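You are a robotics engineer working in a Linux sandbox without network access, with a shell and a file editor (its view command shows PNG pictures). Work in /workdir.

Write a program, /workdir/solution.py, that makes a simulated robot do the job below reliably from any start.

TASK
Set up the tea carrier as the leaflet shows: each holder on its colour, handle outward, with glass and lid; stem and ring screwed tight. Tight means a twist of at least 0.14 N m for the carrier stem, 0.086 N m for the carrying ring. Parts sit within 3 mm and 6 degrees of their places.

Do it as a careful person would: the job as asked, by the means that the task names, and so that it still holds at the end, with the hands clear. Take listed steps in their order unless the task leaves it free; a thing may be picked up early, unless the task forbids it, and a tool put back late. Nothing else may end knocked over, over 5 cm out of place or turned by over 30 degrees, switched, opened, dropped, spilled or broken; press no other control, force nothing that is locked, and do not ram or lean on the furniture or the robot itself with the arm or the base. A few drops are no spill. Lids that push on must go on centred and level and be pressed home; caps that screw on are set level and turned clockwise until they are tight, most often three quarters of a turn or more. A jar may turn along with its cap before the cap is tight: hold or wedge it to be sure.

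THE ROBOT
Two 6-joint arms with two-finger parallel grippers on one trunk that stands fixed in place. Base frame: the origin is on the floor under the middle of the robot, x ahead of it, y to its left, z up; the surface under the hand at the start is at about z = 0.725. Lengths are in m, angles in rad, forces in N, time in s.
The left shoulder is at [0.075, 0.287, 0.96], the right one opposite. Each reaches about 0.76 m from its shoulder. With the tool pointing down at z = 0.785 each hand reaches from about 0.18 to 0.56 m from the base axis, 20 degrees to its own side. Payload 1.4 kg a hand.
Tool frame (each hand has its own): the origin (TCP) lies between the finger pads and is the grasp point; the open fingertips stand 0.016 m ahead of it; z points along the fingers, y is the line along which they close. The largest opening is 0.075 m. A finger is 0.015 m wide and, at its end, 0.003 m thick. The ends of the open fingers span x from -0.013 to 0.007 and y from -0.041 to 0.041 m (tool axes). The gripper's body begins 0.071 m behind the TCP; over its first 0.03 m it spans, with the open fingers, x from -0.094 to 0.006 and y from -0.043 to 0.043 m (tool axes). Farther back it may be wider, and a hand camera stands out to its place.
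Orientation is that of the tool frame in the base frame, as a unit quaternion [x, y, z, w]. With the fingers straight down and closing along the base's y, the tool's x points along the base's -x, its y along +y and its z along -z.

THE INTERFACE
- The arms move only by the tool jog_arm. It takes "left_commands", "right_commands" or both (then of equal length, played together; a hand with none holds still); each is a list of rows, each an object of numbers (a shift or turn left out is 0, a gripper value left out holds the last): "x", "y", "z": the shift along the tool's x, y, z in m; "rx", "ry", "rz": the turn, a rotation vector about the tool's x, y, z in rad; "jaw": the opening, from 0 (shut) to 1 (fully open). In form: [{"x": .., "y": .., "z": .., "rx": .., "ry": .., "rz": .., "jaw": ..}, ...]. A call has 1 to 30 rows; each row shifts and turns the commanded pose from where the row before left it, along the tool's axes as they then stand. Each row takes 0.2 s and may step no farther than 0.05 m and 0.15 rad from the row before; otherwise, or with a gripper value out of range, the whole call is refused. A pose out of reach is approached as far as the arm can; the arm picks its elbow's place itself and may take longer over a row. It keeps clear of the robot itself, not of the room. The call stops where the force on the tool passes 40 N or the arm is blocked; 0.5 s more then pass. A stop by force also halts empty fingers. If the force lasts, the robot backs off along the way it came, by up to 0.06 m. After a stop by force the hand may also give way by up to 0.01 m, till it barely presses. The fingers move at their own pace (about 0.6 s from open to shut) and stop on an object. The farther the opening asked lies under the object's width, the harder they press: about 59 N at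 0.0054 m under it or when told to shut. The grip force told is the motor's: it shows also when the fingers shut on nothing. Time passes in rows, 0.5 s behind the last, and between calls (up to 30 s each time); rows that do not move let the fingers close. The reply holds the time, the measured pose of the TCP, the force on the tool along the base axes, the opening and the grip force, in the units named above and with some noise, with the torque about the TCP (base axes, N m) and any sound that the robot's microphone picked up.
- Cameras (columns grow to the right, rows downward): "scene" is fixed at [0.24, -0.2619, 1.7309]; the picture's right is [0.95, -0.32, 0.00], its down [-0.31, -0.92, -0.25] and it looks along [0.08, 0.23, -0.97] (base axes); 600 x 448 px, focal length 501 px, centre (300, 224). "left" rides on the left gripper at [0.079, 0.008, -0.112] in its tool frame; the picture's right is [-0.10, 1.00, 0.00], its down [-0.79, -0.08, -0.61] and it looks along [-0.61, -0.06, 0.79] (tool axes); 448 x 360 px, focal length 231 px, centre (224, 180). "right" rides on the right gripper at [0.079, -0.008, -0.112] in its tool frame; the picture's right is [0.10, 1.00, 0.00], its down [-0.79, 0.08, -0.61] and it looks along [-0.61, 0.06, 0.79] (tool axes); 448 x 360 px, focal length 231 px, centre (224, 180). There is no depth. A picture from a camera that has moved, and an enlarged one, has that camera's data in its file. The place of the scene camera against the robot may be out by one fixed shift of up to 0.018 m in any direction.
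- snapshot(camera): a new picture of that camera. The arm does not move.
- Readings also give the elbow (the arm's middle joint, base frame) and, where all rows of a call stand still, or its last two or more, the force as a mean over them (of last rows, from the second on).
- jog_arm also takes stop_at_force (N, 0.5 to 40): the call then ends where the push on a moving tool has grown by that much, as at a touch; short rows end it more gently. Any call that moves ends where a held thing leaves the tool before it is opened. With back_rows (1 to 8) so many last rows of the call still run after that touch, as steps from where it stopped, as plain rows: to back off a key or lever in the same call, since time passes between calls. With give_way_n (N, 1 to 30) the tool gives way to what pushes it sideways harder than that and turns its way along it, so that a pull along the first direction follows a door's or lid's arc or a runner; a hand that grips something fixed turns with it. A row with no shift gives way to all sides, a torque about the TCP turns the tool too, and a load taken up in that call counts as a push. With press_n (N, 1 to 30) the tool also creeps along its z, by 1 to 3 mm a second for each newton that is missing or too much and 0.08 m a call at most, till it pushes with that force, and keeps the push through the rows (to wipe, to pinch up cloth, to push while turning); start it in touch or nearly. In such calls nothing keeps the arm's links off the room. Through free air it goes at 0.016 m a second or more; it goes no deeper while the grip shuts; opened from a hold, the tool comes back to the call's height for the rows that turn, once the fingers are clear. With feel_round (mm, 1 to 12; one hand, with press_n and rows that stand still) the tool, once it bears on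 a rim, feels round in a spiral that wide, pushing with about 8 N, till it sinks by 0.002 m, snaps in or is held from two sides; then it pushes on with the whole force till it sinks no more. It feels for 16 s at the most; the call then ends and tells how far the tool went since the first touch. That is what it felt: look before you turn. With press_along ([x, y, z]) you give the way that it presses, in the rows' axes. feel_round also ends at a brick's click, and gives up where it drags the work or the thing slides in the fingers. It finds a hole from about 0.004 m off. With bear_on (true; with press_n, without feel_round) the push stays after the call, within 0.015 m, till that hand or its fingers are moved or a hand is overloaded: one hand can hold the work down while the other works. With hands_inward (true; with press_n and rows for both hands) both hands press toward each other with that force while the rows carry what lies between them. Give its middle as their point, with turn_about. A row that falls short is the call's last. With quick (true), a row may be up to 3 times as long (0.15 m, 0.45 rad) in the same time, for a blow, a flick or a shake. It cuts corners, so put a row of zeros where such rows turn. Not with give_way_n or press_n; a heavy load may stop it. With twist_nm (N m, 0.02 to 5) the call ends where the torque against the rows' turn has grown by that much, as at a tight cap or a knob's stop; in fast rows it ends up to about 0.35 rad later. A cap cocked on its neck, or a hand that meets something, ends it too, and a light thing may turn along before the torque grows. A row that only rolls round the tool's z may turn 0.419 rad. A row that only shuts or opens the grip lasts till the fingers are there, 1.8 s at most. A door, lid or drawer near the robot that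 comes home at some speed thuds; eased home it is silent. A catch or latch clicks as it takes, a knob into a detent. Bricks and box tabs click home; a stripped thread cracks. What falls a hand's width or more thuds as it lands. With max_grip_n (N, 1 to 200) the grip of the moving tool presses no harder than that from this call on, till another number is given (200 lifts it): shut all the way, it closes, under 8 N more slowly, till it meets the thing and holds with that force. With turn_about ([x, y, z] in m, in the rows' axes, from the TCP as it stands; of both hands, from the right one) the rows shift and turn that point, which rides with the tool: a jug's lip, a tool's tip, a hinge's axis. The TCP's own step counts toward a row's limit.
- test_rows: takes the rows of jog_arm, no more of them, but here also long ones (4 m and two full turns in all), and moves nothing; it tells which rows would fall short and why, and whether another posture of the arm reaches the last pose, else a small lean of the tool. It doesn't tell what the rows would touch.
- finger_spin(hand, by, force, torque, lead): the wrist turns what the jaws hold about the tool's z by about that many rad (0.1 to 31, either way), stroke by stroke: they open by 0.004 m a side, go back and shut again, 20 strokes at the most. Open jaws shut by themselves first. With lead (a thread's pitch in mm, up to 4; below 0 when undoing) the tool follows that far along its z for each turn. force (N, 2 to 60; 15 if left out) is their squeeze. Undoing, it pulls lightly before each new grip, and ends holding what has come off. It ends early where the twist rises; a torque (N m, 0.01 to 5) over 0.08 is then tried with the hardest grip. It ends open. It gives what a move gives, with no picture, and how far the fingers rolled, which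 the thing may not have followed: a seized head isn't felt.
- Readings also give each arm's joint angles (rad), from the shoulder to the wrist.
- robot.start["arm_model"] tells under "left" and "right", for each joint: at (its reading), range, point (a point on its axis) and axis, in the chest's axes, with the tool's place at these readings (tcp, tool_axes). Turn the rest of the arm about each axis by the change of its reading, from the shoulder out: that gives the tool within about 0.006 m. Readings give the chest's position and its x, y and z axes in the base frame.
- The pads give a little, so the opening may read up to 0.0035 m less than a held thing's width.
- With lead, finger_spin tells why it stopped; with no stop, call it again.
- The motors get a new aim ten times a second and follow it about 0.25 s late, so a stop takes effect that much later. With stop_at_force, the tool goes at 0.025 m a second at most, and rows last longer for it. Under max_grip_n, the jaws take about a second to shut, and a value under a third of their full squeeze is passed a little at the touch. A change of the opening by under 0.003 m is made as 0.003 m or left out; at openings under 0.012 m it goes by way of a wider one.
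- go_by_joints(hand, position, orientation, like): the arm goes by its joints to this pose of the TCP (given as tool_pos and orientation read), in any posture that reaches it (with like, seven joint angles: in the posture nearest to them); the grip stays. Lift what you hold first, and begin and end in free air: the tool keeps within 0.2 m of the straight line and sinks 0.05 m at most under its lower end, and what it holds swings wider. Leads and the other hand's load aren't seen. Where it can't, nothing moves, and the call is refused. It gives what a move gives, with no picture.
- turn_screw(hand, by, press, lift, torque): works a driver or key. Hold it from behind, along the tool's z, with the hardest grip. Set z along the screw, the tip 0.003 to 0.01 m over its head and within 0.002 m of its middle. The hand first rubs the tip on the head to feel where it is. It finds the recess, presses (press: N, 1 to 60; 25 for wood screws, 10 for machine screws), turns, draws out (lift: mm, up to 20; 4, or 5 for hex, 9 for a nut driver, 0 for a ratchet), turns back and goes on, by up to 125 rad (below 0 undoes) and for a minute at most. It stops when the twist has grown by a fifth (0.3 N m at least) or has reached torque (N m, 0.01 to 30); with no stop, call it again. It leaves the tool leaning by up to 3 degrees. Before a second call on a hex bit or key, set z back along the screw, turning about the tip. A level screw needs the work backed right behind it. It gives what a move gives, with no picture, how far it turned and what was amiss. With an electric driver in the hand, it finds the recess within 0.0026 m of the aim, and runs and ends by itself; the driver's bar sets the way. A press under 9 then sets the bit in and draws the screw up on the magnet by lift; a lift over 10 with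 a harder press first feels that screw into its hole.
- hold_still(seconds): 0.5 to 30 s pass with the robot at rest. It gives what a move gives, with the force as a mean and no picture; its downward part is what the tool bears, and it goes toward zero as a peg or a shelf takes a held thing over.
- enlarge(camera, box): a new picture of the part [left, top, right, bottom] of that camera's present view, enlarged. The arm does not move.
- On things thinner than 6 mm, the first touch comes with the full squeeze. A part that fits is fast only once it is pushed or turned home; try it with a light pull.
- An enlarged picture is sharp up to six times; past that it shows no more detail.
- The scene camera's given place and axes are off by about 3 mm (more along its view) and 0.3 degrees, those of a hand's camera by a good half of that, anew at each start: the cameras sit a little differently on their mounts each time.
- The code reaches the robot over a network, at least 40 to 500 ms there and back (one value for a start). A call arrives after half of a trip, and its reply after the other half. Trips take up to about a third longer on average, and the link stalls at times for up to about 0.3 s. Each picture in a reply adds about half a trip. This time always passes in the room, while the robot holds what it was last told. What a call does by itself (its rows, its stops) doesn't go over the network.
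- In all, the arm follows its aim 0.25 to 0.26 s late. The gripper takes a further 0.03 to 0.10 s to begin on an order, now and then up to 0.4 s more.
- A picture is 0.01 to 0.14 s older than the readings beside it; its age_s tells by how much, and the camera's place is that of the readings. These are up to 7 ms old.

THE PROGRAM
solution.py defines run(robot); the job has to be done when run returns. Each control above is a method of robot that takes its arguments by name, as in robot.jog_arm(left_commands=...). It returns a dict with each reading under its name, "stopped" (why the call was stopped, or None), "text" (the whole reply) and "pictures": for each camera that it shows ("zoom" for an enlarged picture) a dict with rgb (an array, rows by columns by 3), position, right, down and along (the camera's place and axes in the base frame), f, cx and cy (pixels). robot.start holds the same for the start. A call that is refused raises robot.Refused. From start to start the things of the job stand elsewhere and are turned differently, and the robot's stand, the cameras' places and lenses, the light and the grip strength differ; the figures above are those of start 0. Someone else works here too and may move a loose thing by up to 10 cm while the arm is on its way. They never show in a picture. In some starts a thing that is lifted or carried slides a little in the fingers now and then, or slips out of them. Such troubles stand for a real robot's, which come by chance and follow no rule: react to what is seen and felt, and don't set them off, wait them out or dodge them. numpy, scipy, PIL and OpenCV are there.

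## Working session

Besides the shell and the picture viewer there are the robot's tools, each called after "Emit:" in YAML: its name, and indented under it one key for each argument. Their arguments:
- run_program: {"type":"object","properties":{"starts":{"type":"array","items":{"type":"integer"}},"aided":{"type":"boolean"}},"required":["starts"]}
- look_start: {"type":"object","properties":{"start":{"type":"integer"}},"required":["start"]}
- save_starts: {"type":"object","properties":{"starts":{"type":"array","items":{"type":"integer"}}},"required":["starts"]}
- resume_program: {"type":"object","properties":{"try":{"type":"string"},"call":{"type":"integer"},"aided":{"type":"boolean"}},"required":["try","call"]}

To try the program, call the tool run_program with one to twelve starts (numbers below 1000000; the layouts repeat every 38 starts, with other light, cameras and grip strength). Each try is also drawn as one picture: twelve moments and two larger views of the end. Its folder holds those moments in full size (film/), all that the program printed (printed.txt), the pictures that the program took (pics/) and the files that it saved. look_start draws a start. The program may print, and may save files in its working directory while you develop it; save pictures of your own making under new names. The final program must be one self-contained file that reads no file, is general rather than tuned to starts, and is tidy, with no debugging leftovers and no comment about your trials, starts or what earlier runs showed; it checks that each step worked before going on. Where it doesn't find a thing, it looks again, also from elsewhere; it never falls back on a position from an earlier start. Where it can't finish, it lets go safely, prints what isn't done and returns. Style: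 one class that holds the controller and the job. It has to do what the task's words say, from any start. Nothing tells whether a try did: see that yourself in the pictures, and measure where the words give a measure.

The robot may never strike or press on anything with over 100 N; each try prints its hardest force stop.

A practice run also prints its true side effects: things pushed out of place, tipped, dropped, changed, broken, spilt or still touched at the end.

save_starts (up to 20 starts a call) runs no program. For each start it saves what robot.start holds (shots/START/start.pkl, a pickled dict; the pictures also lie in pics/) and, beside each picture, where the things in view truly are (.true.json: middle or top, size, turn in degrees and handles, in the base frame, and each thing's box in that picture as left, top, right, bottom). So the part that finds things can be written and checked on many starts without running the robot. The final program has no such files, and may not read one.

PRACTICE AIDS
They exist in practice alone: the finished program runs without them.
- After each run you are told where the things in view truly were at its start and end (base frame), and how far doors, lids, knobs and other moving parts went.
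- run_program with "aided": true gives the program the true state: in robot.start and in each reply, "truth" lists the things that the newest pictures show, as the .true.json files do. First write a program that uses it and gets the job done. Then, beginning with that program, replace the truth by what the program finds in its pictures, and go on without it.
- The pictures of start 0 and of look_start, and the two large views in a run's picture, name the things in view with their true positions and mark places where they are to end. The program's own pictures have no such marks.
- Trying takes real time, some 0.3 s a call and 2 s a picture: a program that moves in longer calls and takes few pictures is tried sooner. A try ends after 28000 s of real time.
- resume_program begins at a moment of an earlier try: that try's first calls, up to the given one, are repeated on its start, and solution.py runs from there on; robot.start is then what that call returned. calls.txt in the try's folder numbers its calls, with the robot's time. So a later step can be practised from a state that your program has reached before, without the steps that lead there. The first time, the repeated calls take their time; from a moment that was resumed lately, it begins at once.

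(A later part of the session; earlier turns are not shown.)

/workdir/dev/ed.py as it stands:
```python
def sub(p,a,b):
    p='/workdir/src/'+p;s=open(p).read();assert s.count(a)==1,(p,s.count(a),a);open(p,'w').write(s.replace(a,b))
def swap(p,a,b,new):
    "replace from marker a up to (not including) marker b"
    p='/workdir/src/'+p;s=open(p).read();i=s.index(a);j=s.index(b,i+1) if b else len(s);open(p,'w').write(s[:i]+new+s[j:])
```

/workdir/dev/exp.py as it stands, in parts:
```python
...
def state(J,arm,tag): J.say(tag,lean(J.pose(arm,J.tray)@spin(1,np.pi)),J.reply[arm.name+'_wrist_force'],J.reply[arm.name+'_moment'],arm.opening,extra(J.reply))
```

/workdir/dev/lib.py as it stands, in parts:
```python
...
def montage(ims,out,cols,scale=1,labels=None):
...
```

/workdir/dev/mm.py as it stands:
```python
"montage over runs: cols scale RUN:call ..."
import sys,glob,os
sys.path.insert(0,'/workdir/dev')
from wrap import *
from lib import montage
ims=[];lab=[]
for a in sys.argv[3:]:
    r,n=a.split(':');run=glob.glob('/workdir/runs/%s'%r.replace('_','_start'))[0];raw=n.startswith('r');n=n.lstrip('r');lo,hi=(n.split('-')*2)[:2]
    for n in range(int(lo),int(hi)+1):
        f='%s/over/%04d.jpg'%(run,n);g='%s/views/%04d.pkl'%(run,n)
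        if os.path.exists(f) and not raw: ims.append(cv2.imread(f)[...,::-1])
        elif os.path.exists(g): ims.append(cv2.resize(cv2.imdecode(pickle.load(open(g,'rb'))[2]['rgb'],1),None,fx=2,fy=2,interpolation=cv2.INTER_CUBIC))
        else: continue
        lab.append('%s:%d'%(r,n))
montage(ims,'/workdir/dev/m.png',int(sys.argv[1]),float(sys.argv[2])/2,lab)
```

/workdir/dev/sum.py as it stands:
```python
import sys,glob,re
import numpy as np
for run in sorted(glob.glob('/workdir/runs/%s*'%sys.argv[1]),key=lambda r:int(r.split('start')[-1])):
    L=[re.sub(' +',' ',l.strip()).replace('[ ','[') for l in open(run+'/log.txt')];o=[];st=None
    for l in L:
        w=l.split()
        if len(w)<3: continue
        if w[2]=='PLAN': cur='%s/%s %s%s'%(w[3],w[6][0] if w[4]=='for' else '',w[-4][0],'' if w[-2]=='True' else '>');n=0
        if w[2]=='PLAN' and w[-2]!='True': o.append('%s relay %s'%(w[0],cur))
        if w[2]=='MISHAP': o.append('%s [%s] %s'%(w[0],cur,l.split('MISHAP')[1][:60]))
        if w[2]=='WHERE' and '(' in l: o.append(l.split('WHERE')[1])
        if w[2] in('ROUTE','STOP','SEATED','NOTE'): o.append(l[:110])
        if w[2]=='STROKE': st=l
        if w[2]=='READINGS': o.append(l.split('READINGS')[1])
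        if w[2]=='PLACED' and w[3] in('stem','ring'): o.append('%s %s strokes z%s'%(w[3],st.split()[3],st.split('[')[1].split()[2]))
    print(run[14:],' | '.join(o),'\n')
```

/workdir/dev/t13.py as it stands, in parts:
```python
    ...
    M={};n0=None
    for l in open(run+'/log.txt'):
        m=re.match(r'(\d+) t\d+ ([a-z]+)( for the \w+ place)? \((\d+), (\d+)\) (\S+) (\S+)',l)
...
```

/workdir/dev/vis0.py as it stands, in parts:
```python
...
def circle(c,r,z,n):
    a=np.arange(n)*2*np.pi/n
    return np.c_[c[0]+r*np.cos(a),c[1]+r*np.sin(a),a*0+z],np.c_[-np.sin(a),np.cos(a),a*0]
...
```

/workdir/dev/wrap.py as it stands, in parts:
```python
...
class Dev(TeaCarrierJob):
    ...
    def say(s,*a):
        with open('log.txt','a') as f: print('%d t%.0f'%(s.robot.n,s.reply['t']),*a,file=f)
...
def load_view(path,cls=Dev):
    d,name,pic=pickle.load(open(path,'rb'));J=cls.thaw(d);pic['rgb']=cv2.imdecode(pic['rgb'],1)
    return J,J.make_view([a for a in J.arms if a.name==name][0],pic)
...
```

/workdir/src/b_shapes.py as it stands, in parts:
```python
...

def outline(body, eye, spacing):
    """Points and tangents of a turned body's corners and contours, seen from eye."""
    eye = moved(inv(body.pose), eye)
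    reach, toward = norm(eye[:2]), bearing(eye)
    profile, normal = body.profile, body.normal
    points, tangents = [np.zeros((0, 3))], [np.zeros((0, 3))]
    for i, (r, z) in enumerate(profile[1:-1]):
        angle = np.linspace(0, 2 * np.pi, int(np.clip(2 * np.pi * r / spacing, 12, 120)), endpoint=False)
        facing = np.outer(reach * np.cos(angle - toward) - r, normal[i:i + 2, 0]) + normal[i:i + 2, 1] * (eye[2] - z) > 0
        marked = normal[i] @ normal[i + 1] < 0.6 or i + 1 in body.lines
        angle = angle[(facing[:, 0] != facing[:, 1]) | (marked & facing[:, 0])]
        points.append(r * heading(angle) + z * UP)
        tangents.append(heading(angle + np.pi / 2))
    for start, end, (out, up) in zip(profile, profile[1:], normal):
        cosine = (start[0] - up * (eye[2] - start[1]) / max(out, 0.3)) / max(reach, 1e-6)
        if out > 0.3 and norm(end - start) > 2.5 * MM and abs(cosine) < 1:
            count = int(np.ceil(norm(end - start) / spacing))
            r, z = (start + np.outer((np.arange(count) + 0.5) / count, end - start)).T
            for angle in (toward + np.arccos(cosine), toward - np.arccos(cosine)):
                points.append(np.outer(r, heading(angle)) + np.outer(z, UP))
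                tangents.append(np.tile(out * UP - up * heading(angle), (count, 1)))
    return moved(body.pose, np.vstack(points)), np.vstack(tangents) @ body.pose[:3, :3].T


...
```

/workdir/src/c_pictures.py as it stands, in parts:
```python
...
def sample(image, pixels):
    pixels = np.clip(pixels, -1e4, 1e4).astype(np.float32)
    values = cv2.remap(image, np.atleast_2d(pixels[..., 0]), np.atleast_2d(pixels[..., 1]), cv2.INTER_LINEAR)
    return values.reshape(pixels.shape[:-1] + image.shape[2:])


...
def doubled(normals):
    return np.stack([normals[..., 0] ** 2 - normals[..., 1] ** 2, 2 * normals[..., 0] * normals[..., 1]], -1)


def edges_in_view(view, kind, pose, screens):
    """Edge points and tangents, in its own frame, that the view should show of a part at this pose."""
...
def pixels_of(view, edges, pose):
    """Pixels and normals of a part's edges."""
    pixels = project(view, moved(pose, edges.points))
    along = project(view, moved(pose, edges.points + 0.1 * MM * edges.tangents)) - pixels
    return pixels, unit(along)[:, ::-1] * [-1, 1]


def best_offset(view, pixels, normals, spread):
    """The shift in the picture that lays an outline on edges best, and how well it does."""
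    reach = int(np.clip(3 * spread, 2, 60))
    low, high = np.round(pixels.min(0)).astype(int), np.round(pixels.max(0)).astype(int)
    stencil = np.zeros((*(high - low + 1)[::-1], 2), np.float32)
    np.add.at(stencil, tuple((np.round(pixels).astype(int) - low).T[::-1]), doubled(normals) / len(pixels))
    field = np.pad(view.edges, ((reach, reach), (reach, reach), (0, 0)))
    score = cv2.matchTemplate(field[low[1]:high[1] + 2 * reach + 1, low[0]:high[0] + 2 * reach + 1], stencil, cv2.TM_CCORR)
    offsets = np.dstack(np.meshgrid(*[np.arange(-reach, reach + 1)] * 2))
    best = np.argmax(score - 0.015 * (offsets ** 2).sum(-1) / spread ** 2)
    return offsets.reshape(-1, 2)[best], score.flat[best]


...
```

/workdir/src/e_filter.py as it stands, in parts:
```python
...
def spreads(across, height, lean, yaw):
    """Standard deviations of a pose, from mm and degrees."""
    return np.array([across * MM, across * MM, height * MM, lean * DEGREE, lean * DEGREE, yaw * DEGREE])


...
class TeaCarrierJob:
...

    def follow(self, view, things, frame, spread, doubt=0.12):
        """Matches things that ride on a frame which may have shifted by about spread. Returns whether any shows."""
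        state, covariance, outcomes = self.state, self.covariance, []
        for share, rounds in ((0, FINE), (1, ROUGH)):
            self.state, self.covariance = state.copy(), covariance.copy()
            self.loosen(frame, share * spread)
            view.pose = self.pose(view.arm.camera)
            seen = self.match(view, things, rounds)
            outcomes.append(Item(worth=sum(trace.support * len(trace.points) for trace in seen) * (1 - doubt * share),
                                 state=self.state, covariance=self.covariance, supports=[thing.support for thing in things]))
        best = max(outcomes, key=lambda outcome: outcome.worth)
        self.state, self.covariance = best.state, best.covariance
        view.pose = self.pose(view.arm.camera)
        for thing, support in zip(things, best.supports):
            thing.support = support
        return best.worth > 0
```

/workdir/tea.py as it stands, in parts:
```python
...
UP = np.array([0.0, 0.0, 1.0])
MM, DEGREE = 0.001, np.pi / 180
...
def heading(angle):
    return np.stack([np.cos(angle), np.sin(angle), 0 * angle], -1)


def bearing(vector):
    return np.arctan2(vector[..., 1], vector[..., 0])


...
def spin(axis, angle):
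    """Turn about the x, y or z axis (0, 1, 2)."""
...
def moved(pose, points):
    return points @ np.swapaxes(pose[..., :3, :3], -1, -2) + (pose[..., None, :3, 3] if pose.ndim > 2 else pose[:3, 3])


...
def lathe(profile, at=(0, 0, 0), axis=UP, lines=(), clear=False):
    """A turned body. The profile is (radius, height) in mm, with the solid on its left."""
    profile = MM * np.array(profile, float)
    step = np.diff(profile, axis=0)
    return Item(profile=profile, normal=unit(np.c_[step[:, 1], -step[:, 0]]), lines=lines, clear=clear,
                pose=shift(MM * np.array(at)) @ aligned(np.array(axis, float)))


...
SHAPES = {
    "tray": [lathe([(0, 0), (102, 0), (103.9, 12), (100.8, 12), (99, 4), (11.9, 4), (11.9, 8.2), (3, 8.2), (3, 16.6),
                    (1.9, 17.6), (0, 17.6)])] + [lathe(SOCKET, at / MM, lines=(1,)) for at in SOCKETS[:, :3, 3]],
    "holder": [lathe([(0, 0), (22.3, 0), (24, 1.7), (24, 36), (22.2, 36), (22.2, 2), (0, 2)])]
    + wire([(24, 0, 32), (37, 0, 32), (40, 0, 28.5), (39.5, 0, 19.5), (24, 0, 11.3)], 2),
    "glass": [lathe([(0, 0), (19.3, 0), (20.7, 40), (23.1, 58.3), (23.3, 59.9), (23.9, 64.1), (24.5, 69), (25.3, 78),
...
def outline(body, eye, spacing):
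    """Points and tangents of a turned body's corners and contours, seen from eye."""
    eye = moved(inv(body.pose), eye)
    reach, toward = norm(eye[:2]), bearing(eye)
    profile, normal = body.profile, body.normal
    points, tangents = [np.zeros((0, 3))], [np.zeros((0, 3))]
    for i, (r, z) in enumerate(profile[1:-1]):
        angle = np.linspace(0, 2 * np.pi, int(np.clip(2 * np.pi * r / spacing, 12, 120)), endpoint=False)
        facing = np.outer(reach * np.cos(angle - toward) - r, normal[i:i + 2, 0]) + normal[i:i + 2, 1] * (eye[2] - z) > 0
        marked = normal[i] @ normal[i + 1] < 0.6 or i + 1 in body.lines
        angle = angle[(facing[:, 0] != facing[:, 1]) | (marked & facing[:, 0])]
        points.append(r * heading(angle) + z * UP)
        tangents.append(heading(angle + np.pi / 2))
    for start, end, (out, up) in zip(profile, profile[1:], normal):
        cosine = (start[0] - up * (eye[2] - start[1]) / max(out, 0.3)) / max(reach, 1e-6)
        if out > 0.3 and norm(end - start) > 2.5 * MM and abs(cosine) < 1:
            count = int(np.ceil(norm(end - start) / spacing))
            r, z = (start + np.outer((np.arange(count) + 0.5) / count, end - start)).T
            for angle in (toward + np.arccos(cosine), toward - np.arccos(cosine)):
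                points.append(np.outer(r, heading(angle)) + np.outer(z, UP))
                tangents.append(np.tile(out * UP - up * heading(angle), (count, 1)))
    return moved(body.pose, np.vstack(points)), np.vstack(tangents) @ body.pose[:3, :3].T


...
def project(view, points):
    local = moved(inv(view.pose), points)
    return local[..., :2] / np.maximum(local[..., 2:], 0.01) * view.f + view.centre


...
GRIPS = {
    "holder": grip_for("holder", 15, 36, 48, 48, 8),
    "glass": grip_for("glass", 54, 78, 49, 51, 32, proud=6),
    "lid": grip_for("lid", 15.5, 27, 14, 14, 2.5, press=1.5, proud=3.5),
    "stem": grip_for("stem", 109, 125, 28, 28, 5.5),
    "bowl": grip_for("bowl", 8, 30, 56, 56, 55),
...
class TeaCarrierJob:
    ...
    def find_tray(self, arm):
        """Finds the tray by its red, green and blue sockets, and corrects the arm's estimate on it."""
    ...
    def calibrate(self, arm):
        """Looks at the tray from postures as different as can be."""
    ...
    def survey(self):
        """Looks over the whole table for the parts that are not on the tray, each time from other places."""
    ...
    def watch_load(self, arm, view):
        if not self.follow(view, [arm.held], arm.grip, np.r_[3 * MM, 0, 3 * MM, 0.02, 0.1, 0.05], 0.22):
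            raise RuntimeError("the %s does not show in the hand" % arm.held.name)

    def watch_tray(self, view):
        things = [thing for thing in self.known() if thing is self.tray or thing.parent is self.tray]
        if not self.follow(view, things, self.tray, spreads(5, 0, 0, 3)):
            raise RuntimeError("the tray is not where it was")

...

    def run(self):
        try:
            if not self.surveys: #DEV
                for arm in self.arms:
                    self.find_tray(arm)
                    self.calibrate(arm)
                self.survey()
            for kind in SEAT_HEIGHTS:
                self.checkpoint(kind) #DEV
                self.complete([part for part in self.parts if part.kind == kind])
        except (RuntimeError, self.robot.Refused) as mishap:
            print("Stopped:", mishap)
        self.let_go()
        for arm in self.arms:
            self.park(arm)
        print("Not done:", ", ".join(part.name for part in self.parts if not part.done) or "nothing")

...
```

```bash
cd /workdir; cat > dev/build.py <<'E'
import glob,re
s=''.join(open(f).read() for f in sorted(glob.glob('/workdir/src/*.py')))
open('/workdir/tea.py','w').write(s)
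c=''.join(l for l in s.splitlines(True) if not l.rstrip().endswith('#DEV'))
assert 'DEV' not in c and 'self.say' not in c
compile(c,'clean','exec');open('/workdir/clean.py','w').write(c)
E
cp solution.py dev/sol_dev.py
cd dev; python - <<'E'
from ed import *
sub('i_job.py','''            if not self.surveys: #DEV
                for arm in self.arms:
                    self.find_tray(arm)
                    self.calibrate(arm)
                self.survey()
''','''            self.get_bearings()
''')
sub('i_job.py','''    def run(self):
''','''    def get_bearings(self):
        if self.surveys: return #DEV
        for arm in self.arms:
            self.find_tray(arm)
            self.calibrate(arm)
        self.survey()

    def run(self):
''')
E
python build.py; wc -l ../clean.py; python sum.py 026 | cut -c1-700; python sum.py 025 | cut -c1-500; cat exp.py sv.py | head -60
```

```text
1340 ../clean.py
026_start5 475 t899 SEATED [1. -0.4 -1.3] [-0. -0. 0.] |  [0.56, 0.54, 0.54, 0.52] | stem 8 strokes z7.7] | 631 [cover/ l]  the cover is not where it was | 713 relay ring/ r> | 756 t1420 SEATED [-0.2 -0.3 0.8] [-0.3 0.2 0.3] |  [0.28, 0.24, 0.25, 0.23] | ring 24 strokes z178.1] 

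026_start6 492 t969 SEATED [3.9 -0.4 -3.3] [0.1 -0.5 0. ] |  [0.58, 0.56, 0.56, 0.59] | stem 8 strokes z6.9] | 665 relay ring/ r> | 679 [ring/ r>]  the right arm was stopped: stopped in row 7 (right hand): t |  [(0.0, '[598.4 -338. 783.7] [94.8 34. 21.1]')] | 740 relay ring/ r> | 753 [ring/ r>]  the right hand does not get to its place | 810 relay ring/ r> | 852 t1691 SEATED [-0.4 -0.8 0.9] [-0.5 0.6 0.4] |  [0.19, 0.17, 0.18, 0.18] |  [0.35, 0.37, 0.35, 0.35] | ring 22 strokes z178.4] 

026_start7 90 [holder/w l]  the holder for the white place is not where it was | 237 relay holder/y l> | 546 t1208 SEATED [2.8 -0.5 -2.8] [-0.1 -0.4 -0.1] |  [0.27, 0.14, 0.19, 0.17] |  [0.55, 0.58, 0.53, 0.55] | stem 8 strokes z6.7] | 741 t1610 SEATED [-0.4 -1.5 1. ] [-0.7 0.4 0.4] |  [0.26, 0.23, 0.2, 0.22] |  [0.43, 0.41, 0.34, 0.38] | ring 12 strokes z178.6] 

026_start8 173 [holder/y l]  the fingers missed the holder for the yellow place | 575 t1131 SEATED [0.7 -0.3 -0.9] [-0. -0.2 0. ] |  [0.47, 0.45, 0.49, 0.46] | stem 8 strokes z8.1] | 749 [ring/ l]  no hand can bring the ring to its place | 806 [ring/ l]  no hand can bring the ring to its place | 863 [ring/ l]  no hand can bring the ring to its place 

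026_start9 503 t1172 SEATED [0.6 -0.4 -0.4] [-0.1 -0. 0. ] |  [0.39, 0.37, 0.32, 0.33] | stem 10 strokes z8.3] | 688 relay ring/ r> | 755 t1738 SEATED [-1.1 0.7 2.5] [1.9 1.3 -0.2] |  [0.43, 0.26, 0.29, 0.23] | ring 25 strokes z178.2] 

026_start10 189 [holder/y l]  the left hand does not get to its place |  [(0.0471, '[378.8 -101.4 736.1] [-0.2 0.1 -110.9]')] | 308 [glass/g r]  the glass for the green place is not where it was | 449 [glass/w r]  the glass for the white place is not where it was | 723 t1330 SEATED [0.7 0.2 -2.8] [-0.4 1.1 0.2] |  [0.56, 0.59, 0.58, 0.59] | stem 8 strokes z7.2] | 896 relay ring/ r> | 935 t1737 SEATED [-0.4 1.3 1.5] [6.3 0.5 1.1] |  [0.23, 0.18, 0.17, 0.16] |  [0.36, 0.32, 0.32, 0.28] | ring 14 strokes z178.8] 

026_start11 416 [lid/g r]  the lid for the green place is not where it was | 556 t1083 SEATED [1.2 0.4 -0.6] [0.2 -0.2 -0.1] |  [0.47, 0.45, 0.45, 0.47] | stem 8 strokes z8.2] | 748 relay ring/ r> | 793 t1573 SEATED [-0.1 0.2 0.4] [-0.2 0.5 0.1] |  [0.18, 0.13, 0.12, 0.1] |  [0.41, 0.44, 0.4, 0.36] | ring 24 strokes z178.3] 

026_start13 140 [holder/w l]  the holder for the white place is not where it was | 205 [holder/w l]  the left arm was stopped: stopped in row 7 (left hand): the |  [(0.0388, '[422.6 131.2 764.8] [0.3 0.7 60.3]')] | 310 relay holder/b r> | 505 [lid/r r]  the lid for the red place is not where it was | 707 t1285 SEATED [0.9 -0.1 -1.4] [-0.1 0. -0.1] |  [0.28, 0.11, 0.11, 0.19] |  [0.37, 0.4, 0.35, 0.37] | stem 8 strokes z7.6] | 895 relay ring/ r> | 933 t1704 SEATED [0.2 -0.5 0.5] [-0.4 0.2 0.6] |  [0.35, 0.33, 0.29, 0.3] | ring 12 strokes z178.4] 

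026_start14 140 [holder/b r]  the holder for the blue place is not where it was | 424 [lid/w r]  the right arm was stopped: stopped in row 6 (right hand): t |  [(0.0, '[583.6 -285.6 762.6] [-0.2 0.7 0.2]')] | 595 t1141 SEATED [0.9 -0.3 -1.3] [-0. -0.1 -0.1] |  [0.25, 0.2, 0.2, 0.21] |  [0.48, 0.47, 0.42, 0.44] | stem 8 strokes z7.9] | 783 relay ring/ r> | 826 t1613 SEATED [0.1 -0. 1.1] [-0.4 0.6 0.3] |  [0.33, 0.29, 0.26, 0.21] | ring 24 strokes z178.4] 

026_start15 99 [holder/g r]  the right arm was stopped: stopped in row 9 (right hand): t |  [(0.0259, '[351.5 -14.5 799.1] [0.2 0.3 7.7]')] | 230 [holder/g l]  the holder for the green place is not where it was | 314 [holder/y l]  the left hand does not get to its place 

025_start1 327 [glass/g r]  the glass for the green place does not go into its place | 415 [glass/g r]  the glass for the green place is not where it was | 557 [glass/b r]  the glass for the blue place does not go into its place 

025_start2  [0.23, 0.23, 0.15, 0.15] |  [0.43, 0.42, 0.39, 0.39] | stem 8 strokes z7.3] | 665 relay ring/ r> | 976 [ring/ l]  the tray is not where it was 

025_start3 345 [glass/b r]  the glass for the blue place does not go into its place | 488 [glass/b r]  the glass for the blue place does not go into its place | 612 [lid/r r]  the lid for the red place is not where it was | 703 [lid/g r]  no free way for the right arm 

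025_start4 99 [holder/w l]  the left arm was stopped: stopped in row 14 (left hand): th | 249 [holder/w r]  the holder for the white place is not where it was | 307 [holder/w r]  the holder for the white place is not where it was 

from wrap import *
def sides(J,arm,part,z,n=3,zoomat=None):
    p=moved(J.pose(J.tray),z*UP);o=J.vantages(arm,p,(.2,.25,.3),lowest=.12);seen=[]
    for k in range(n):
        sc=o.slant-3*o.distance+(np.min([norm(o.sight-s,axis=1) for s in seen],0) if seen else 0)
        i=sc.argmax();seen.append(o.sight[i]);J.travel(arm,o.joints[i])
        v=J.view_of(arm,part,J.tray);J.watch_tray(v);J.say('SIDE',lean(J.pose(part,J.tray)),round(part.support,2))
        if zoomat is not None: J.picture(arm,project(Item(pose=J.pose(arm.camera),f=arm.lens.f,centre=arm.lens.centre),moved(J.pose(J.tray),zoomat*UP)),6)
def lean(T): return '%s lean %s'%(np.round(T[:3,3]*1e3,1),np.round(np.degrees(T[:2,2]),1))
def tell(J,arm,z,names=('stem','ring','carrier'),zoom=6):
    half=arm.lens.size/zoom/2;mid=np.clip(project(Item(pose=J.pose(arm.camera),f=arm.lens.f,centre=arm.lens.centre),moved(J.pose(J.tray),z*UP)),half,arm.lens.size-half)
    r=J.robot.enlarge(camera=arm.name,box=np.r_[mid-half,mid+half].tolist());J.make_view(arm,r['pictures']['zoom'])
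    t=r.get('truth') or [];t=t['things'] if isinstance(t,dict) else t
    J.say('TRUTH',len(t),[(x['name'],x['centre'],x.get('size'),x['yaw']) for x in t if x['name'].split()[-1] in names])
def extra(r): return ' | '.join(l for l in r['text'].split('\n') if not l.startswith(('left_','right_','chest','t:')) and len(l)<400)
def state(J,arm,tag): J.say(tag,lean(J.pose(arm,J.tray)@spin(1,np.pi)),J.reply[arm.name+'_wrist_force'],J.reply[arm.name+'_moment'],arm.opening,extra(J.reply))
import sys,glob,json
sys.path.insert(0,'/workdir/dev')
from wrap import *
from lib import montage
RUNS={int(r.split('start')[1]):r for r in glob.glob('/workdir/runs/01[01]_*')}
def survey(s):
    J=Dev.thaw(RUNS[s]+'/cp_survey.pkl');T=J.pose(J.tray);V=[]
    for c in J.survey_calls:
        K,v=load_view(RUNS[s]+'/views/%04d.pkl'%c);v.pose=T@inv(K.pose(K.tray))@v.pose;V.append(v)
    return J,V
def truth(s,J):
    T={}
    for c in ('scene','left','right'):
        for t in json.load(open(f'/workdir/shots/{s}/pics/000_{c}.true.json'))['things']: T[(t['name'],tuple(t['centre']))]=t
    tr=[t for t in T.values() if t['name']=='tea carrier'][0]
    G=J.pose(J.tray)@inv(shift(tr['centre'][:2]+[TABLE])@spin(2,np.radians(tr['yaw']-90)));out=[]
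    for t in T.values():
        k=t['name'].split()[-1]
        if k=='carrier': continue
        out.append((k,t['name'].split()[0],G@shift(t['centre'][:2]+[TABLE])@spin(2,np.radians(t['yaw']))@shift((-.0087*(k=='holder'),0,0))))
    return out
def mosaic(V,h,cell=.0015):
    g=level_grid((.1,-.6),(.9,.5),cell,h);S=0;W=1e-6
    for v in V:
        px=project(v,g);w=sample(v.free,px)[...,None].astype(np.float32);S=S+w*sample(v.tone,px);W=W+w
    return ((S/W)**2*255).clip(0,255),W[...,0]
if __name__=='__main__':
    ims=[]
    for s in sorted(RUNS):
        J,V=survey(s)
        print(s,[ (J.state[a.parent.slot]*[1e3,1e3,1e3,57,57,57]).round(1) for a in J.arms],[np.degrees(J.state[a.slot][:6]).round(1) for a in J.arms])
        ims.append(mosaic(V,0.005)[0][::-1])
    montage(ims,'/workdir/dev/m.png',5,.7,sorted(RUNS))
```

```bash
cd /workdir/dev; python - <<'E'
from ed import *
sub('c_pictures.py','''def best_offset(view''','''def agreement(view, pixels, normals):
    """How well an outline lies on the picture's edges. A short one counts for less."""
    return (sample(view.edges, pixels) * doubled(normals)).sum() / (len(pixels) + 12) if len(pixels) else 0.0


def best_offset(view''')
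swap('e_filter.py','    def follow(self','        state, covariance, outcomes','''    def fit_turn(self, view, part, span):
        """Turns a part about its round body, by up to span degrees, till what stands out from it lies on edges."""
        rest, pose, screens = GRIPS[part.kind].rest, self.pose(part), self.screens(view, part)
        angles = np.arange(-span, span).reshape(-1, 10) * DEGREE
        turns, scores = inv(rest) @ spin(2, angles) @ rest, []
        for row in turns:
            edges = edges_in_view(view, part.kind, pose @ row[5], screens)
            outer = norm(moved(rest, edges.points)[:, :2], axis=1) > ROUND_BODIES[part.kind]
            edges = Item(points=edges.points[outer], tangents=edges.tangents[outer])
            scores += [agreement(view, *pixels_of(view, edges, pose @ turn)) for turn in row]
        best = np.argmax(scores)
        self.scores = np.array(scores) #DEV
        if scores[best] > max(0.3, 1.1 * scores[span]):
            self.say("TURNED", part.name, best - span, round(scores[best], 2), round(scores[span], 2)) #DEV
            part.pose = part.pose @ turns.reshape(-1, 4, 4)[best]
        return scores[best]

    def follow(self, view, things, frame, spread, doubt=0.12):
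        """Matches things that ride on a frame which may have shifted by about spread. Returns whether any shows."""
''')
sub('b_shapes.py','''

def outline(body''','''# The parts whose turn matters, with the radius beyond which only their handle or hub shows.
ROUND_BODIES = {"holder": 0.027, "ring": 0.021}


def outline(body''')
E
python build.py
cat > t14.py <<'E'
from wrap import *
import glob,re
for run in sys.argv[2:]:
    run='/workdir/runs/'+run.replace('_','_start');L=open(run+'/log.txt').read().split('\n');part=None;o=''
    for l in L:
        w=l.split()
        if len(w)<4: continue
        if w[2]=='PLAN':
            if o: print(o)
            part=w[3],(w[6] if w[4]=='for' else None);o='%s %s %s:'%(run[18:],w[0],part[1]) if part[0]==sys.argv[1] else '';last=None
        if w[2]=='follow' and o and w[3]!=last:
            last=w[3];J,v=load_view(run+'/views/%04d.pkl'%int(w[3]));J.say=lambda *a:0;p=[q for q in J.parts if (q.kind,q.colour)==part][0]
            try:
                if p.parent is None: J.follow(v,[p],p,spreads(6,0,0,10));t='S'
                elif p.parent is J.tray: J.watch_tray(v);t='T'
                else: J.watch_load(v.arm,v);t='H'
            except RuntimeError: o+=' x';continue
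            J.fit_turn(v,p,180);s=J.scores;b=s.argmax();far=s[abs((np.arange(360)-b+180)%360-180)>3].max()
            o+=' %s%d:%.0f/%.0f'%(t,b-180,100*s[b],100*far)
    if o: print(o)
E
time python t14.py holder 026_8 026_11 026_10 026_13 026_6 | cut -c1-200
```

```text
start8 86 blue: S3:59/18 S3:47/19 H3:55/26 H3:46/21 H3:50/18 T3:60/12
start8 113 green: S0:66/35 S0:64/30 H0:39/26 H0:36/22 H0:39/27 T0:64/35
start8 134 white: S-3:66/34 S-3:72/35 H-2:64/26 H0:57/40 H0:53/44 T0:64/31
start8 161 yellow: S41:63/35 S42:62/32
start8 228 yellow: S0:65/33 S0:65/32 H0:59/29 H0:48/41 H0:50/42 T0:51/28
start8 258 red: S-2:65/29 S0:64/31 H0:64/26 H0:60/35 H0:63/38 T0:56/26
start11 86 blue: S3:59/30 S3:64/24 H4:24/19 H-80:30/22 H4:24/21 T3:63/28
start11 109 white: S3:66/38 S0:67/31 H0:61/28 H0:63/42 H0:55/36 T0:58/37
start11 134 green: S-4:63/25 S-4:58/24 H-5:29/18 H-5:25/17 H-5:30/22 T-6:61/24
start11 160 red: S4:71/33 S4:67/34 H4:70/35 H4:58/50 H4:57/52 T4:49/36
start11 184 yellow: S0:60/32 S0:61/36 H0:68/34 H0:61/37 H0:52/42 T0:51/32
start10 87 red: S-3:68/29 S0:70/28 H0:59/44 H0:56/24 H0:59/21 T0:57/25
start10 111 white: S-3:66/35 S-3:70/33 H-1:62/27 H-1:60/28 H-1:56/33 T0:62/32
start10 134 green: S-5:49/30 S-6:44/25 H-2:34/20 H-3:45/19 H0:52/35 T0:57/33
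start10 161 yellow: S-2:59/35 S-2:61/28 H0:61/26 H0:56/21 H0:59/23 S2:60/35
start10 251 yellow: S-4:57/31 S-3:58/26 H-3:49/25 H-3:45/19 H-3:51/16 T-4:51/26
start10 276 blue: S0:70/28 S0:71/35 H-1:57/30 H0:54/28 H0:53/41 T0:57/30
start13 87 red: S0:67/37 S0:65/34 H0:64/27 H0:52/28 H0:57/29 T0:59/30
start13 112 green: S0:72/35 S0:72/32 H0:40/28 H0:38/19 H0:37/24 T0:70/35
start13 136 white: S-113:10/8
start13 195 white: S0:69/35 S0:67/32
start13 263 white: S0:66/38 S0:70/33 H0:62/23 H0:59/36 H0:54/37 T0:63/27
start13 288 yellow: S0:54/15 S0:53/22 H0:52/18 H0:51/21 H0:53/22 T-1:51/25
start13 310 blue: S0:64/24 S0:61/15 H0:43/22 S-1:63/16
start13 330 blue: S0:71/34 S0:71/34 H0:65/29 H0:60/33 H0:54/38 T0:50/36
start6 87 blue: S0:68/31 S0:68/29 H-38:30/25 H0:22/21 H0:23/22 T0:60/35
start6 113 red: S0:62/35 S0:63/25 H0:62/28 H0:56/35 H0:61/26 T0:55/27
start6 136 yellow: S0:57/46 S0:47/32 H0:54/34 H0:52/23 H0:50/27 T0:59/30
start6 158 white: S0:70/34 S0:66/32 H0:59/24 H0:56/33 H0:55/38 T0:60/31
start6 179 green: S0:59/35 S0:57/33 H0:56/27 H-1:49/20 H-1:50/24 H-1:52/21 H-1:51/25 T0:59/32
real	0m38.817s
user	0m42.680s
sys	0m0.386s
```

```bash
cd /workdir/dev; python - <<'E'
from ed import *
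sub('e_filter.py','max(0.3, 1.1 * scores[span])','max(0.38, 1.1 * scores[span])')
E
python build.py; python t14.py ring 026_5 026_6 026_7 026_9 026_10 026_11 026_13 026_14| cut -c1-130; python mm.py 3 0.9 026_10:r306 026_10:r308 026_10:r449 026_6:r667 026_6:742-745; grep -n "follow" ../runs/026_start10/log.txt | grep -m12 "glass" | cut -c1-120
```

```text
start5 713 None: S-1:68/37 S0:69/33 H0:56/48 S0:72/30
start5 734 None: S0:59/25 S0:65/24 H-1:64/16 H0:74/23 H0:72/21 H0:55/32 T0:58/15 T1:62/42 T0:62/17 T1:62/40 T0:59/17 T1:64/43 T-1:
start6 665 None: S0:69/15 S0:69/15
start6 740 None: S0:68/22
start6 810 None: S0:70/14 S0:65/24 H0:70/15 S0:69/17
start6 830 None: S0:58/24 S0:59/24 H0:60/21 H0:76/24 H0:75/24 H-1:57/38 T0:54/19 T0:59/30 T0:62/17 T0:63/34 T0:52/27 T0:64/31 T0:6
start7 719 None: S0:68/40 S0:65/39 H0:70/30 H0:73/50 H0:55/43 H-1:62/25 T1:59/40 T0:63/46 T0:67/45 T0:63/48 T0:63/49 T0:64/40 T0:6
start9 688 None: S0:66/17 S0:70/13 H0:70/13 S0:67/12
start9 708 None: S0:65/26 S0:64/26 H0:69/23 H0:69/24 H0:67/23 H0:68/26 H0:67/23 H0:67/24 H0:71/23 H0:73/32 H0:73/19 H0:67/17 T0:55
start10 896 None: S-12:66/9 S-12:54/9 H0:58/15 S0:63/16
start10 914 None: S0:61/30 S0:65/26 H0:67/24 H0:68/27 H0:71/25 H0:72/31 T0:54/21 T0:68/41 T-1:67/42 T1:67/48 T0:68/21 T0:67/52 T0:
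start11 748 None: S0:63/24 S-1:54/24 H0:68/31 S0:67/16
start11 768 None: S0:61/27 S0:59/23 H0:64/24 H0:71/36 H0:73/36 H0:60/20 T0:64/24 T0:63/34 T-1:67/21 T0:64/31 T0:65/20 T0:65/32 T0:
start13 895 None: S0:70/18 S0:68/16 H0:67/9 S0:65/17
start13 913 None: S0:70/35 S0:69/33 H0:69/28 H0:69/27 H0:67/30 H0:51/20 T0:60/18 T0:64/44 T0:74/50 T0:68/56 T0:71/58 T0:68/49 T0:6
start14 783 None: S0:70/19 S0:71/17 H0:68/13 S0:70/20
start14 802 None: S0:69/30 S0:64/28 H0:68/24 H-1:54/30 H0:52/28 H0:61/20 T0:54/35 T1:67/44 T0:68/21 T0:65/39 T0:66/23 T0:63/40 T0:
238:304 t578 follow 304 [137, 136] 0.1s glass:0.20 [ 1.4  3.9 -0.1]
241:308 t584 follow 308 [0, 0] 0.1s glass:0.00 [0. 0. 0.]
278:367 t685 follow 367 [142, 141] 0.1s glass:0.21 [-0.   2.8 -0. ]
280:370 t688 follow 370 [136, 139] 0.1s glass:0.20 [-0.3  0.1 -0.1]
283:374 t694 follow 374 [135, 134] 0.1s glass:0.25 [-0.1 -1.4  0.1]
284:376 t700 follow 376 [169, 156] 0.1s glass:0.32 [ 0.1 -0.   0. ]
287:378 t703 follow 378 [170, 168] 0.1s glass:0.32 [-0.1 -0.1  0.1]
293:386 t717 follow 386 [659, 707] 0.3s tray:0.47 [-0.3 -0.6  0.7] holder:0.37 [-0.4 -0.6  0.8] holder:0.43 [-0.2 -0.6  
296:389 t729 follow 389 [153, 167] 0.1s glass:0.23 [0.3 7.5 0.2]
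299:393 t734 follow 393 [137, 170] 0.1s glass:0.25 [-1.1  0.2 -0.1]
302:397 t741 follow 397 [170, 169] 0.1s glass:0.31 [ 0.2 -0.7  0.1]
303:399 t744 follow 399 [178, 180] 0.1s glass:0.35 [-0.  -0.2 -0. ]
```

View /workdir/dev/m.png

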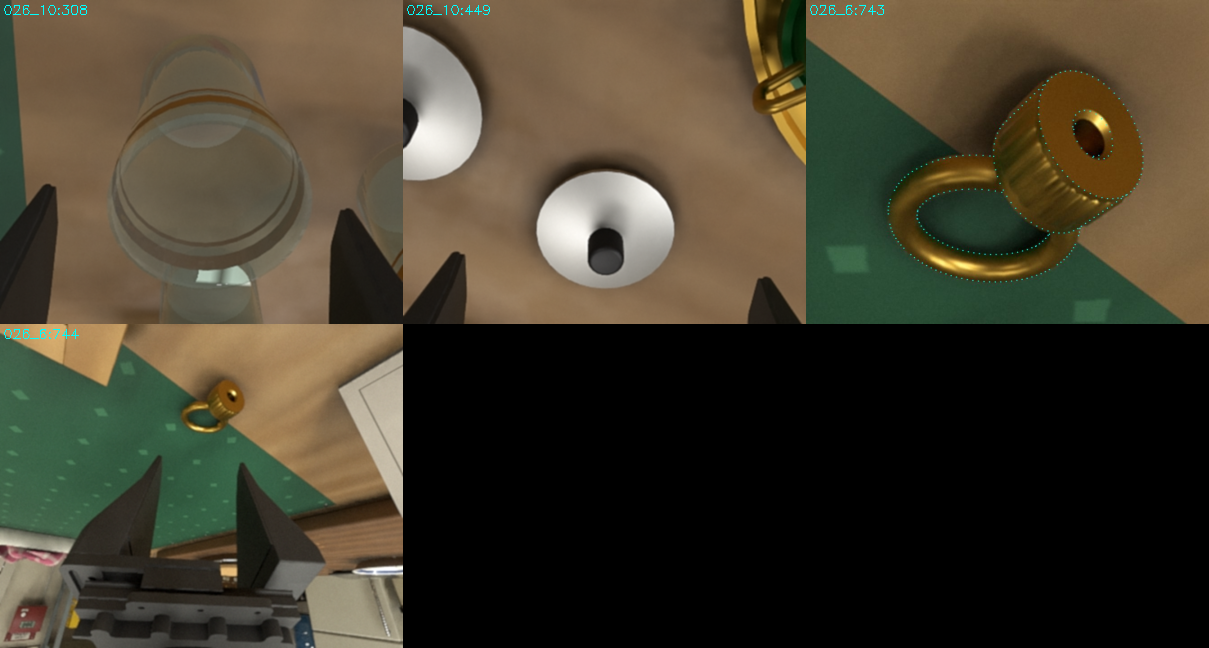

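```bash
cd /workdir/dev; cat > gl.py <<'E'
from wrap import *
import glob,re
def dataset(kind,runs,tags='SH'):
    for run in runs:
        run='/workdir/runs/'+run.replace('_','_start');part=None;last=None
        for l in open(run+'/log.txt'):
            w=l.split()
            if len(w)<4: continue
            if w[2]=='PLAN': part=w[3],(w[6] if w[4]=='for' else None)
            if w[2]=='follow' and part and part[0]==kind and w[3]!=last:
                last=w[3];J,v=load_view(run+'/views/%04d.pkl'%int(w[3]));J.say=lambda *a:0;p=[q for q in J.parts if (q.kind,q.colour)==part][0]
                t='S' if p.parent is None else 'T' if p.parent is J.tray else 'H'
                if t in tags: yield run[14:]+':'+w[3],t,J,v,p
def refit(J,v,p,t):
    try:
        if t=='S': return J.follow(v,[p],p,spreads(6,0,0,10))
        J.watch_tray(v) if t=='T' else J.watch_load(v.arm,v)
        return p.support>0
    except RuntimeError: return False
if __name__=='__main__':
    G=SHAPES['glass'][0];prof=G.profile;acc={}
    for name,t,J,v,p in dataset('glass',['026_%d'%s for s in (5,6,7,9,11,13,14,8)],'S'):
        if not refit(J,v,p,t) or p.support<.3: continue
        P=J.pose(p);eye=moved(inv(P),v.pose[:3,3]);a=np.linspace(0,6.28,90)
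        for i,(r,z) in enumerate(prof):
            if r==0: continue
            for side in (0,1):
                aa=a[(np.cos(a-bearing(eye))>0)==side];row=[]
                for dz in np.arange(-3,3.1,.5):
                    e=Item(points=r*heading(aa)+(z+dz*MM)*UP,tangents=heading(aa+np.pi/2));px,n=pixels_of(v,e,P);ok=sample(v.free,px)>0
                    row.append((sample(v.edges,px)*doubled(n)).sum(-1)[ok].mean() if ok.sum()>5 else np.nan)
                acc.setdefault((i,side),[]).append(row)
    for (i,side),x in acc.items(): print(prof[i]*1e3,'near' if side else 'far ',len(x),(100*np.nanmean(x,0)).round().astype(int))
E
time python gl.py
```

```text
[19.3  0. ] far  53 [ 0  0  2  4  7  8  7  6  5  6  9 14 21]
[19.3  0. ] near 53 [44 48 51 54 55 55 54 50 42 34 27 24 22]
[20.7 40. ] far  53 [-3 -4 -3 -3 -3 -2 -2 -2 -2 -3 -2 -2 -2]
[20.7 40. ] near 53 [17 17 17 16 15 15 15 15 15 15 14 14 14]
[23.1 58.3] far  53 [ 2  2  4  8 21 42 62 67 59 57 66 73 69]
[23.1 58.3] near 53 [33 42 54 65 73 73 72 73 74 68 61 60 64]
[23.3 59.9] far  53 [19 38 61 69 62 56 64 74 72 55 34 20 14]
[23.3 59.9] near 53 [57 70 76 74 73 75 74 65 59 62 68 73 74]
[23.9 64.1] far  53 [26 15 11 13 21 41 63 68 55 34 20 13 10]
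[23.9 64.1] near 53 [72 63 58 62 73 82 83 76 62 48 46 53 61]
[24.5 69. ] far  53 [ 8  6  6  5  5  7 15 32 56 69 62 42 25]
[24.5 69. ] near 53 [69 59 50 48 53 63 75 81 79 68 54 45 39]
[25.3 78. ] far  53 [21 27 31 33 41 58 71 69 51 31 18 13 10]
[25.3 78. ] near 53 [34 33 33 37 45 57 66 59 42 31 28 27 29]
[23.3 78. ] far  53 [14 12 11 10 11 17 25 31 35 41 50 52 52]
[23.3 78. ] near 53 [27 28 33 39 45 49 50 50 50 46 38 28 21]
[17.5  6. ] far  53 [ 0  1  1  1  3  6 13 22 28 30 27 20 12]
[17.5  6. ] near 53 [26 28 30 34 39 45 48 48 44 39 35 32 30]
real	0m10.524s
user	0m10.332s
sys	0m0.240s
```

```bash
cd /workdir/dev; cat > t15.py <<'E'
from gl import *
from lib import montage
ims=[];lab=[]
for name,t,J,v,p in dataset('glass',['026_5','026_14'],'S'):
    if refit(J,v,p,t) and p.support>.36 and len(ims)<2 and (not lab or lab[0][:11]!=name[:11]):
        P=J.pose(p);c=project(v,moved(P,.05*UP)).astype(int);k=3
        im=cv2.resize(np.clip((v.rgb.astype(float)-v.rgb.mean())*2+128,0,255).astype(np.uint8),None,fx=k,fy=k,interpolation=cv2.INTER_CUBIC)
        for r,z in SHAPES['glass'][0].profile:
            if r and z!=.04:
                for u in (project(v,moved(P,r*heading(np.linspace(0,6.28,25))+z*UP))+.5)*k-.5: cv2.circle(im,tuple((u*16).round().astype(int)),20,(0,255,255),-1,cv2.LINE_AA,4)
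        ims.append(im[:,max(c[0]*k-400,0):c[0]*k+400]);lab.append(name)
montage(ims,'m.png',2,.85,lab)
E
python t15.py
```

```text
(no output)
```

View /workdir/dev/m.png

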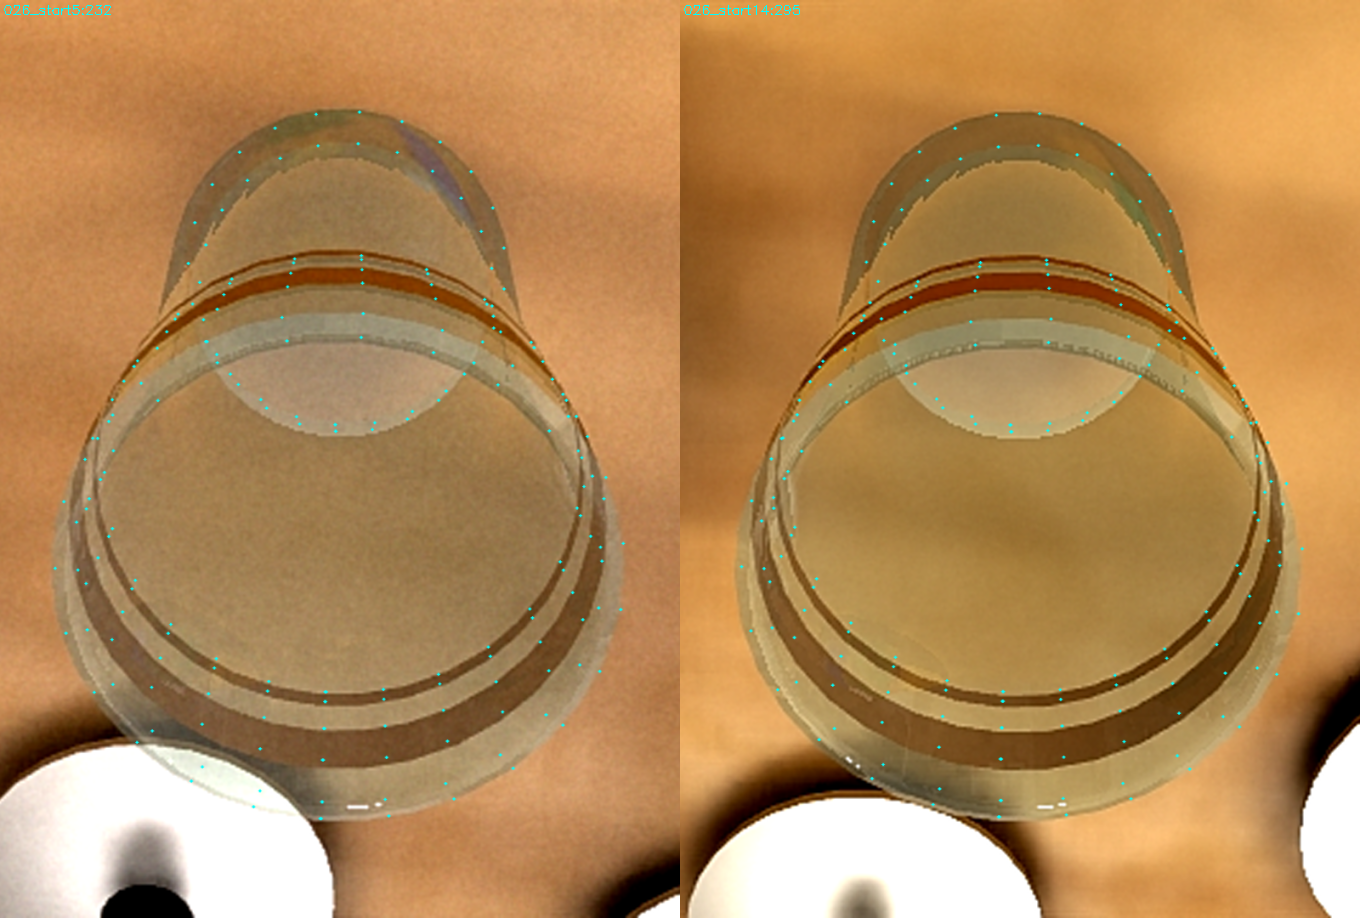

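```bash
cd /workdir/dev; python - <<'E'
from ed import *
sub('b_shapes.py','(marked & facing[:, 0])]','(marked & (facing[:, 0] | (body.clear and i + 1 in body.lines)))]')
E
python build.py; cat > t16.py <<'E'
from gl import *
import tea
D=[d for d in dataset('glass',['026_%d'%s for s in (5,6,7,9,11,13,14,8)],'SH')][::3];print(len(D))
S0=[(J.state.copy(),J.covariance.copy()) for _,_,J,_,_ in D]
prof=np.array([(0, 0), (19.3, 0), (20.7, 40), (23.3, 58.3), (23.5, 59.9), (24.1, 64.6), (24.8, 69.3), (25.3, 78),(23.3, 78), (17.5, 6), (0, 6)])
for it in range(3):
    SHAPES['glass'][0]=lathe(prof,lines=(3,4,5,6),clear=True);acc={};sup=[]
    for (name,t,J,v,p),(s,c) in zip(D,S0):
        J.state,J.covariance=s.copy(),c.copy()
        if not refit(J,v,p,t): continue
        sup.append(p.support);P=J.pose(p);eye=moved(inv(P),v.pose[:3,3]);a=np.linspace(0,6.28,90)
        for i in (1,3,4,5,6,7,8,9):
            r,z=prof[i]*MM;aa=a[np.cos(a-bearing(eye))>0] if i==1 else a;g=np.zeros((13,13))
            for j,dr in enumerate(np.arange(-6,7)*.2*MM):
              for k,dz in enumerate(np.arange(-6,7)*.25*MM):
                e=Item(points=(r+dr)*heading(aa)+(z+dz)*UP,tangents=heading(aa+np.pi/2));px,n=pixels_of(v,e,P);ok=sample(v.free,px)>0
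                if ok.sum()>5: g[j,k]=np.minimum(norm(sample(v.tone,px+.5*n)-sample(v.tone,px-.5*n),axis=1)[ok],.05).mean()
            acc[i]=acc.get(i,0)+g/len(D)
    print('support',np.mean(sup).round(3),np.min(sup).round(2),len(sup))
    for i,g in acc.items():
        j,k=np.unravel_index(g.argmax(),g.shape);print(' ',prof[i],'->',prof[i]+[(j-6)*.2,(k-6)*.25],(g.max()*1e3).round(1),(g[6,6]*1e3).round(1))
        if i in(3,4,5,6): prof[i]+=[(j-6)*.2,(k-6)*.25]
E
time python t16.py
```

```text
68
support 0.365 0.24 68
  [19.3  0. ] -> [19.9   1.25] 27.1 24.8
  [23.3 58.3] -> [23.5  58.05] 39.4 37.9
  [23.5 59.9] -> [23.7  60.15] 39.2 36.9
  [24.1 64.6] -> [24.1 64.1] 40.9 38.5
  [24.8 69.3] -> [24.8  70.05] 40.7 25.2
  [25.3 78. ] -> [25.3  78.25] 28.1 26.2
  [23.3 78. ] -> [24.1 79.5] 21.7 14.8
  [17.5  6. ] -> [17.7  7. ] 18.9 16.3
support 0.421 0.29 68
  [19.3  0. ] -> [19.9   1.25] 28.2 24.7
  [23.5  58.05] -> [23.5  58.05] 41.0 41.0
  [23.7  60.15] -> [23.7  60.15] 40.7 40.7
  [24.1 64.1] -> [24.1 64.1] 42.2 42.2
  [24.8  70.05] -> [24.8  70.05] 42.3 42.3
  [25.3 78. ] -> [25.5  78.25] 28.4 27.7
  [23.3 78. ] -> [24.1  79.25] 22.5 15.0
  [17.5  6. ] -> [17.7  7. ] 19.4 16.3
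support 0.421 0.29 68
  [19.3  0. ] -> [19.9   1.25] 28.2 24.7
  [23.5  58.05] -> [23.5  58.05] 41.0 41.0
  [23.7  60.15] -> [23.7  60.15] 40.7 40.7
  [24.1 64.1] -> [24.1 64.1] 42.2 42.2
  [24.8  70.05] -> [24.8  70.05] 42.3 42.3
  [25.3 78. ] -> [25.5  78.25] 28.4 27.7
  [23.3 78. ] -> [24.1  79.25] 22.5 15.0
  [17.5  6. ] -> [17.7  7. ] 19.4 16.3
real	0m43.739s
user	0m43.033s
sys	0m0.867s
```

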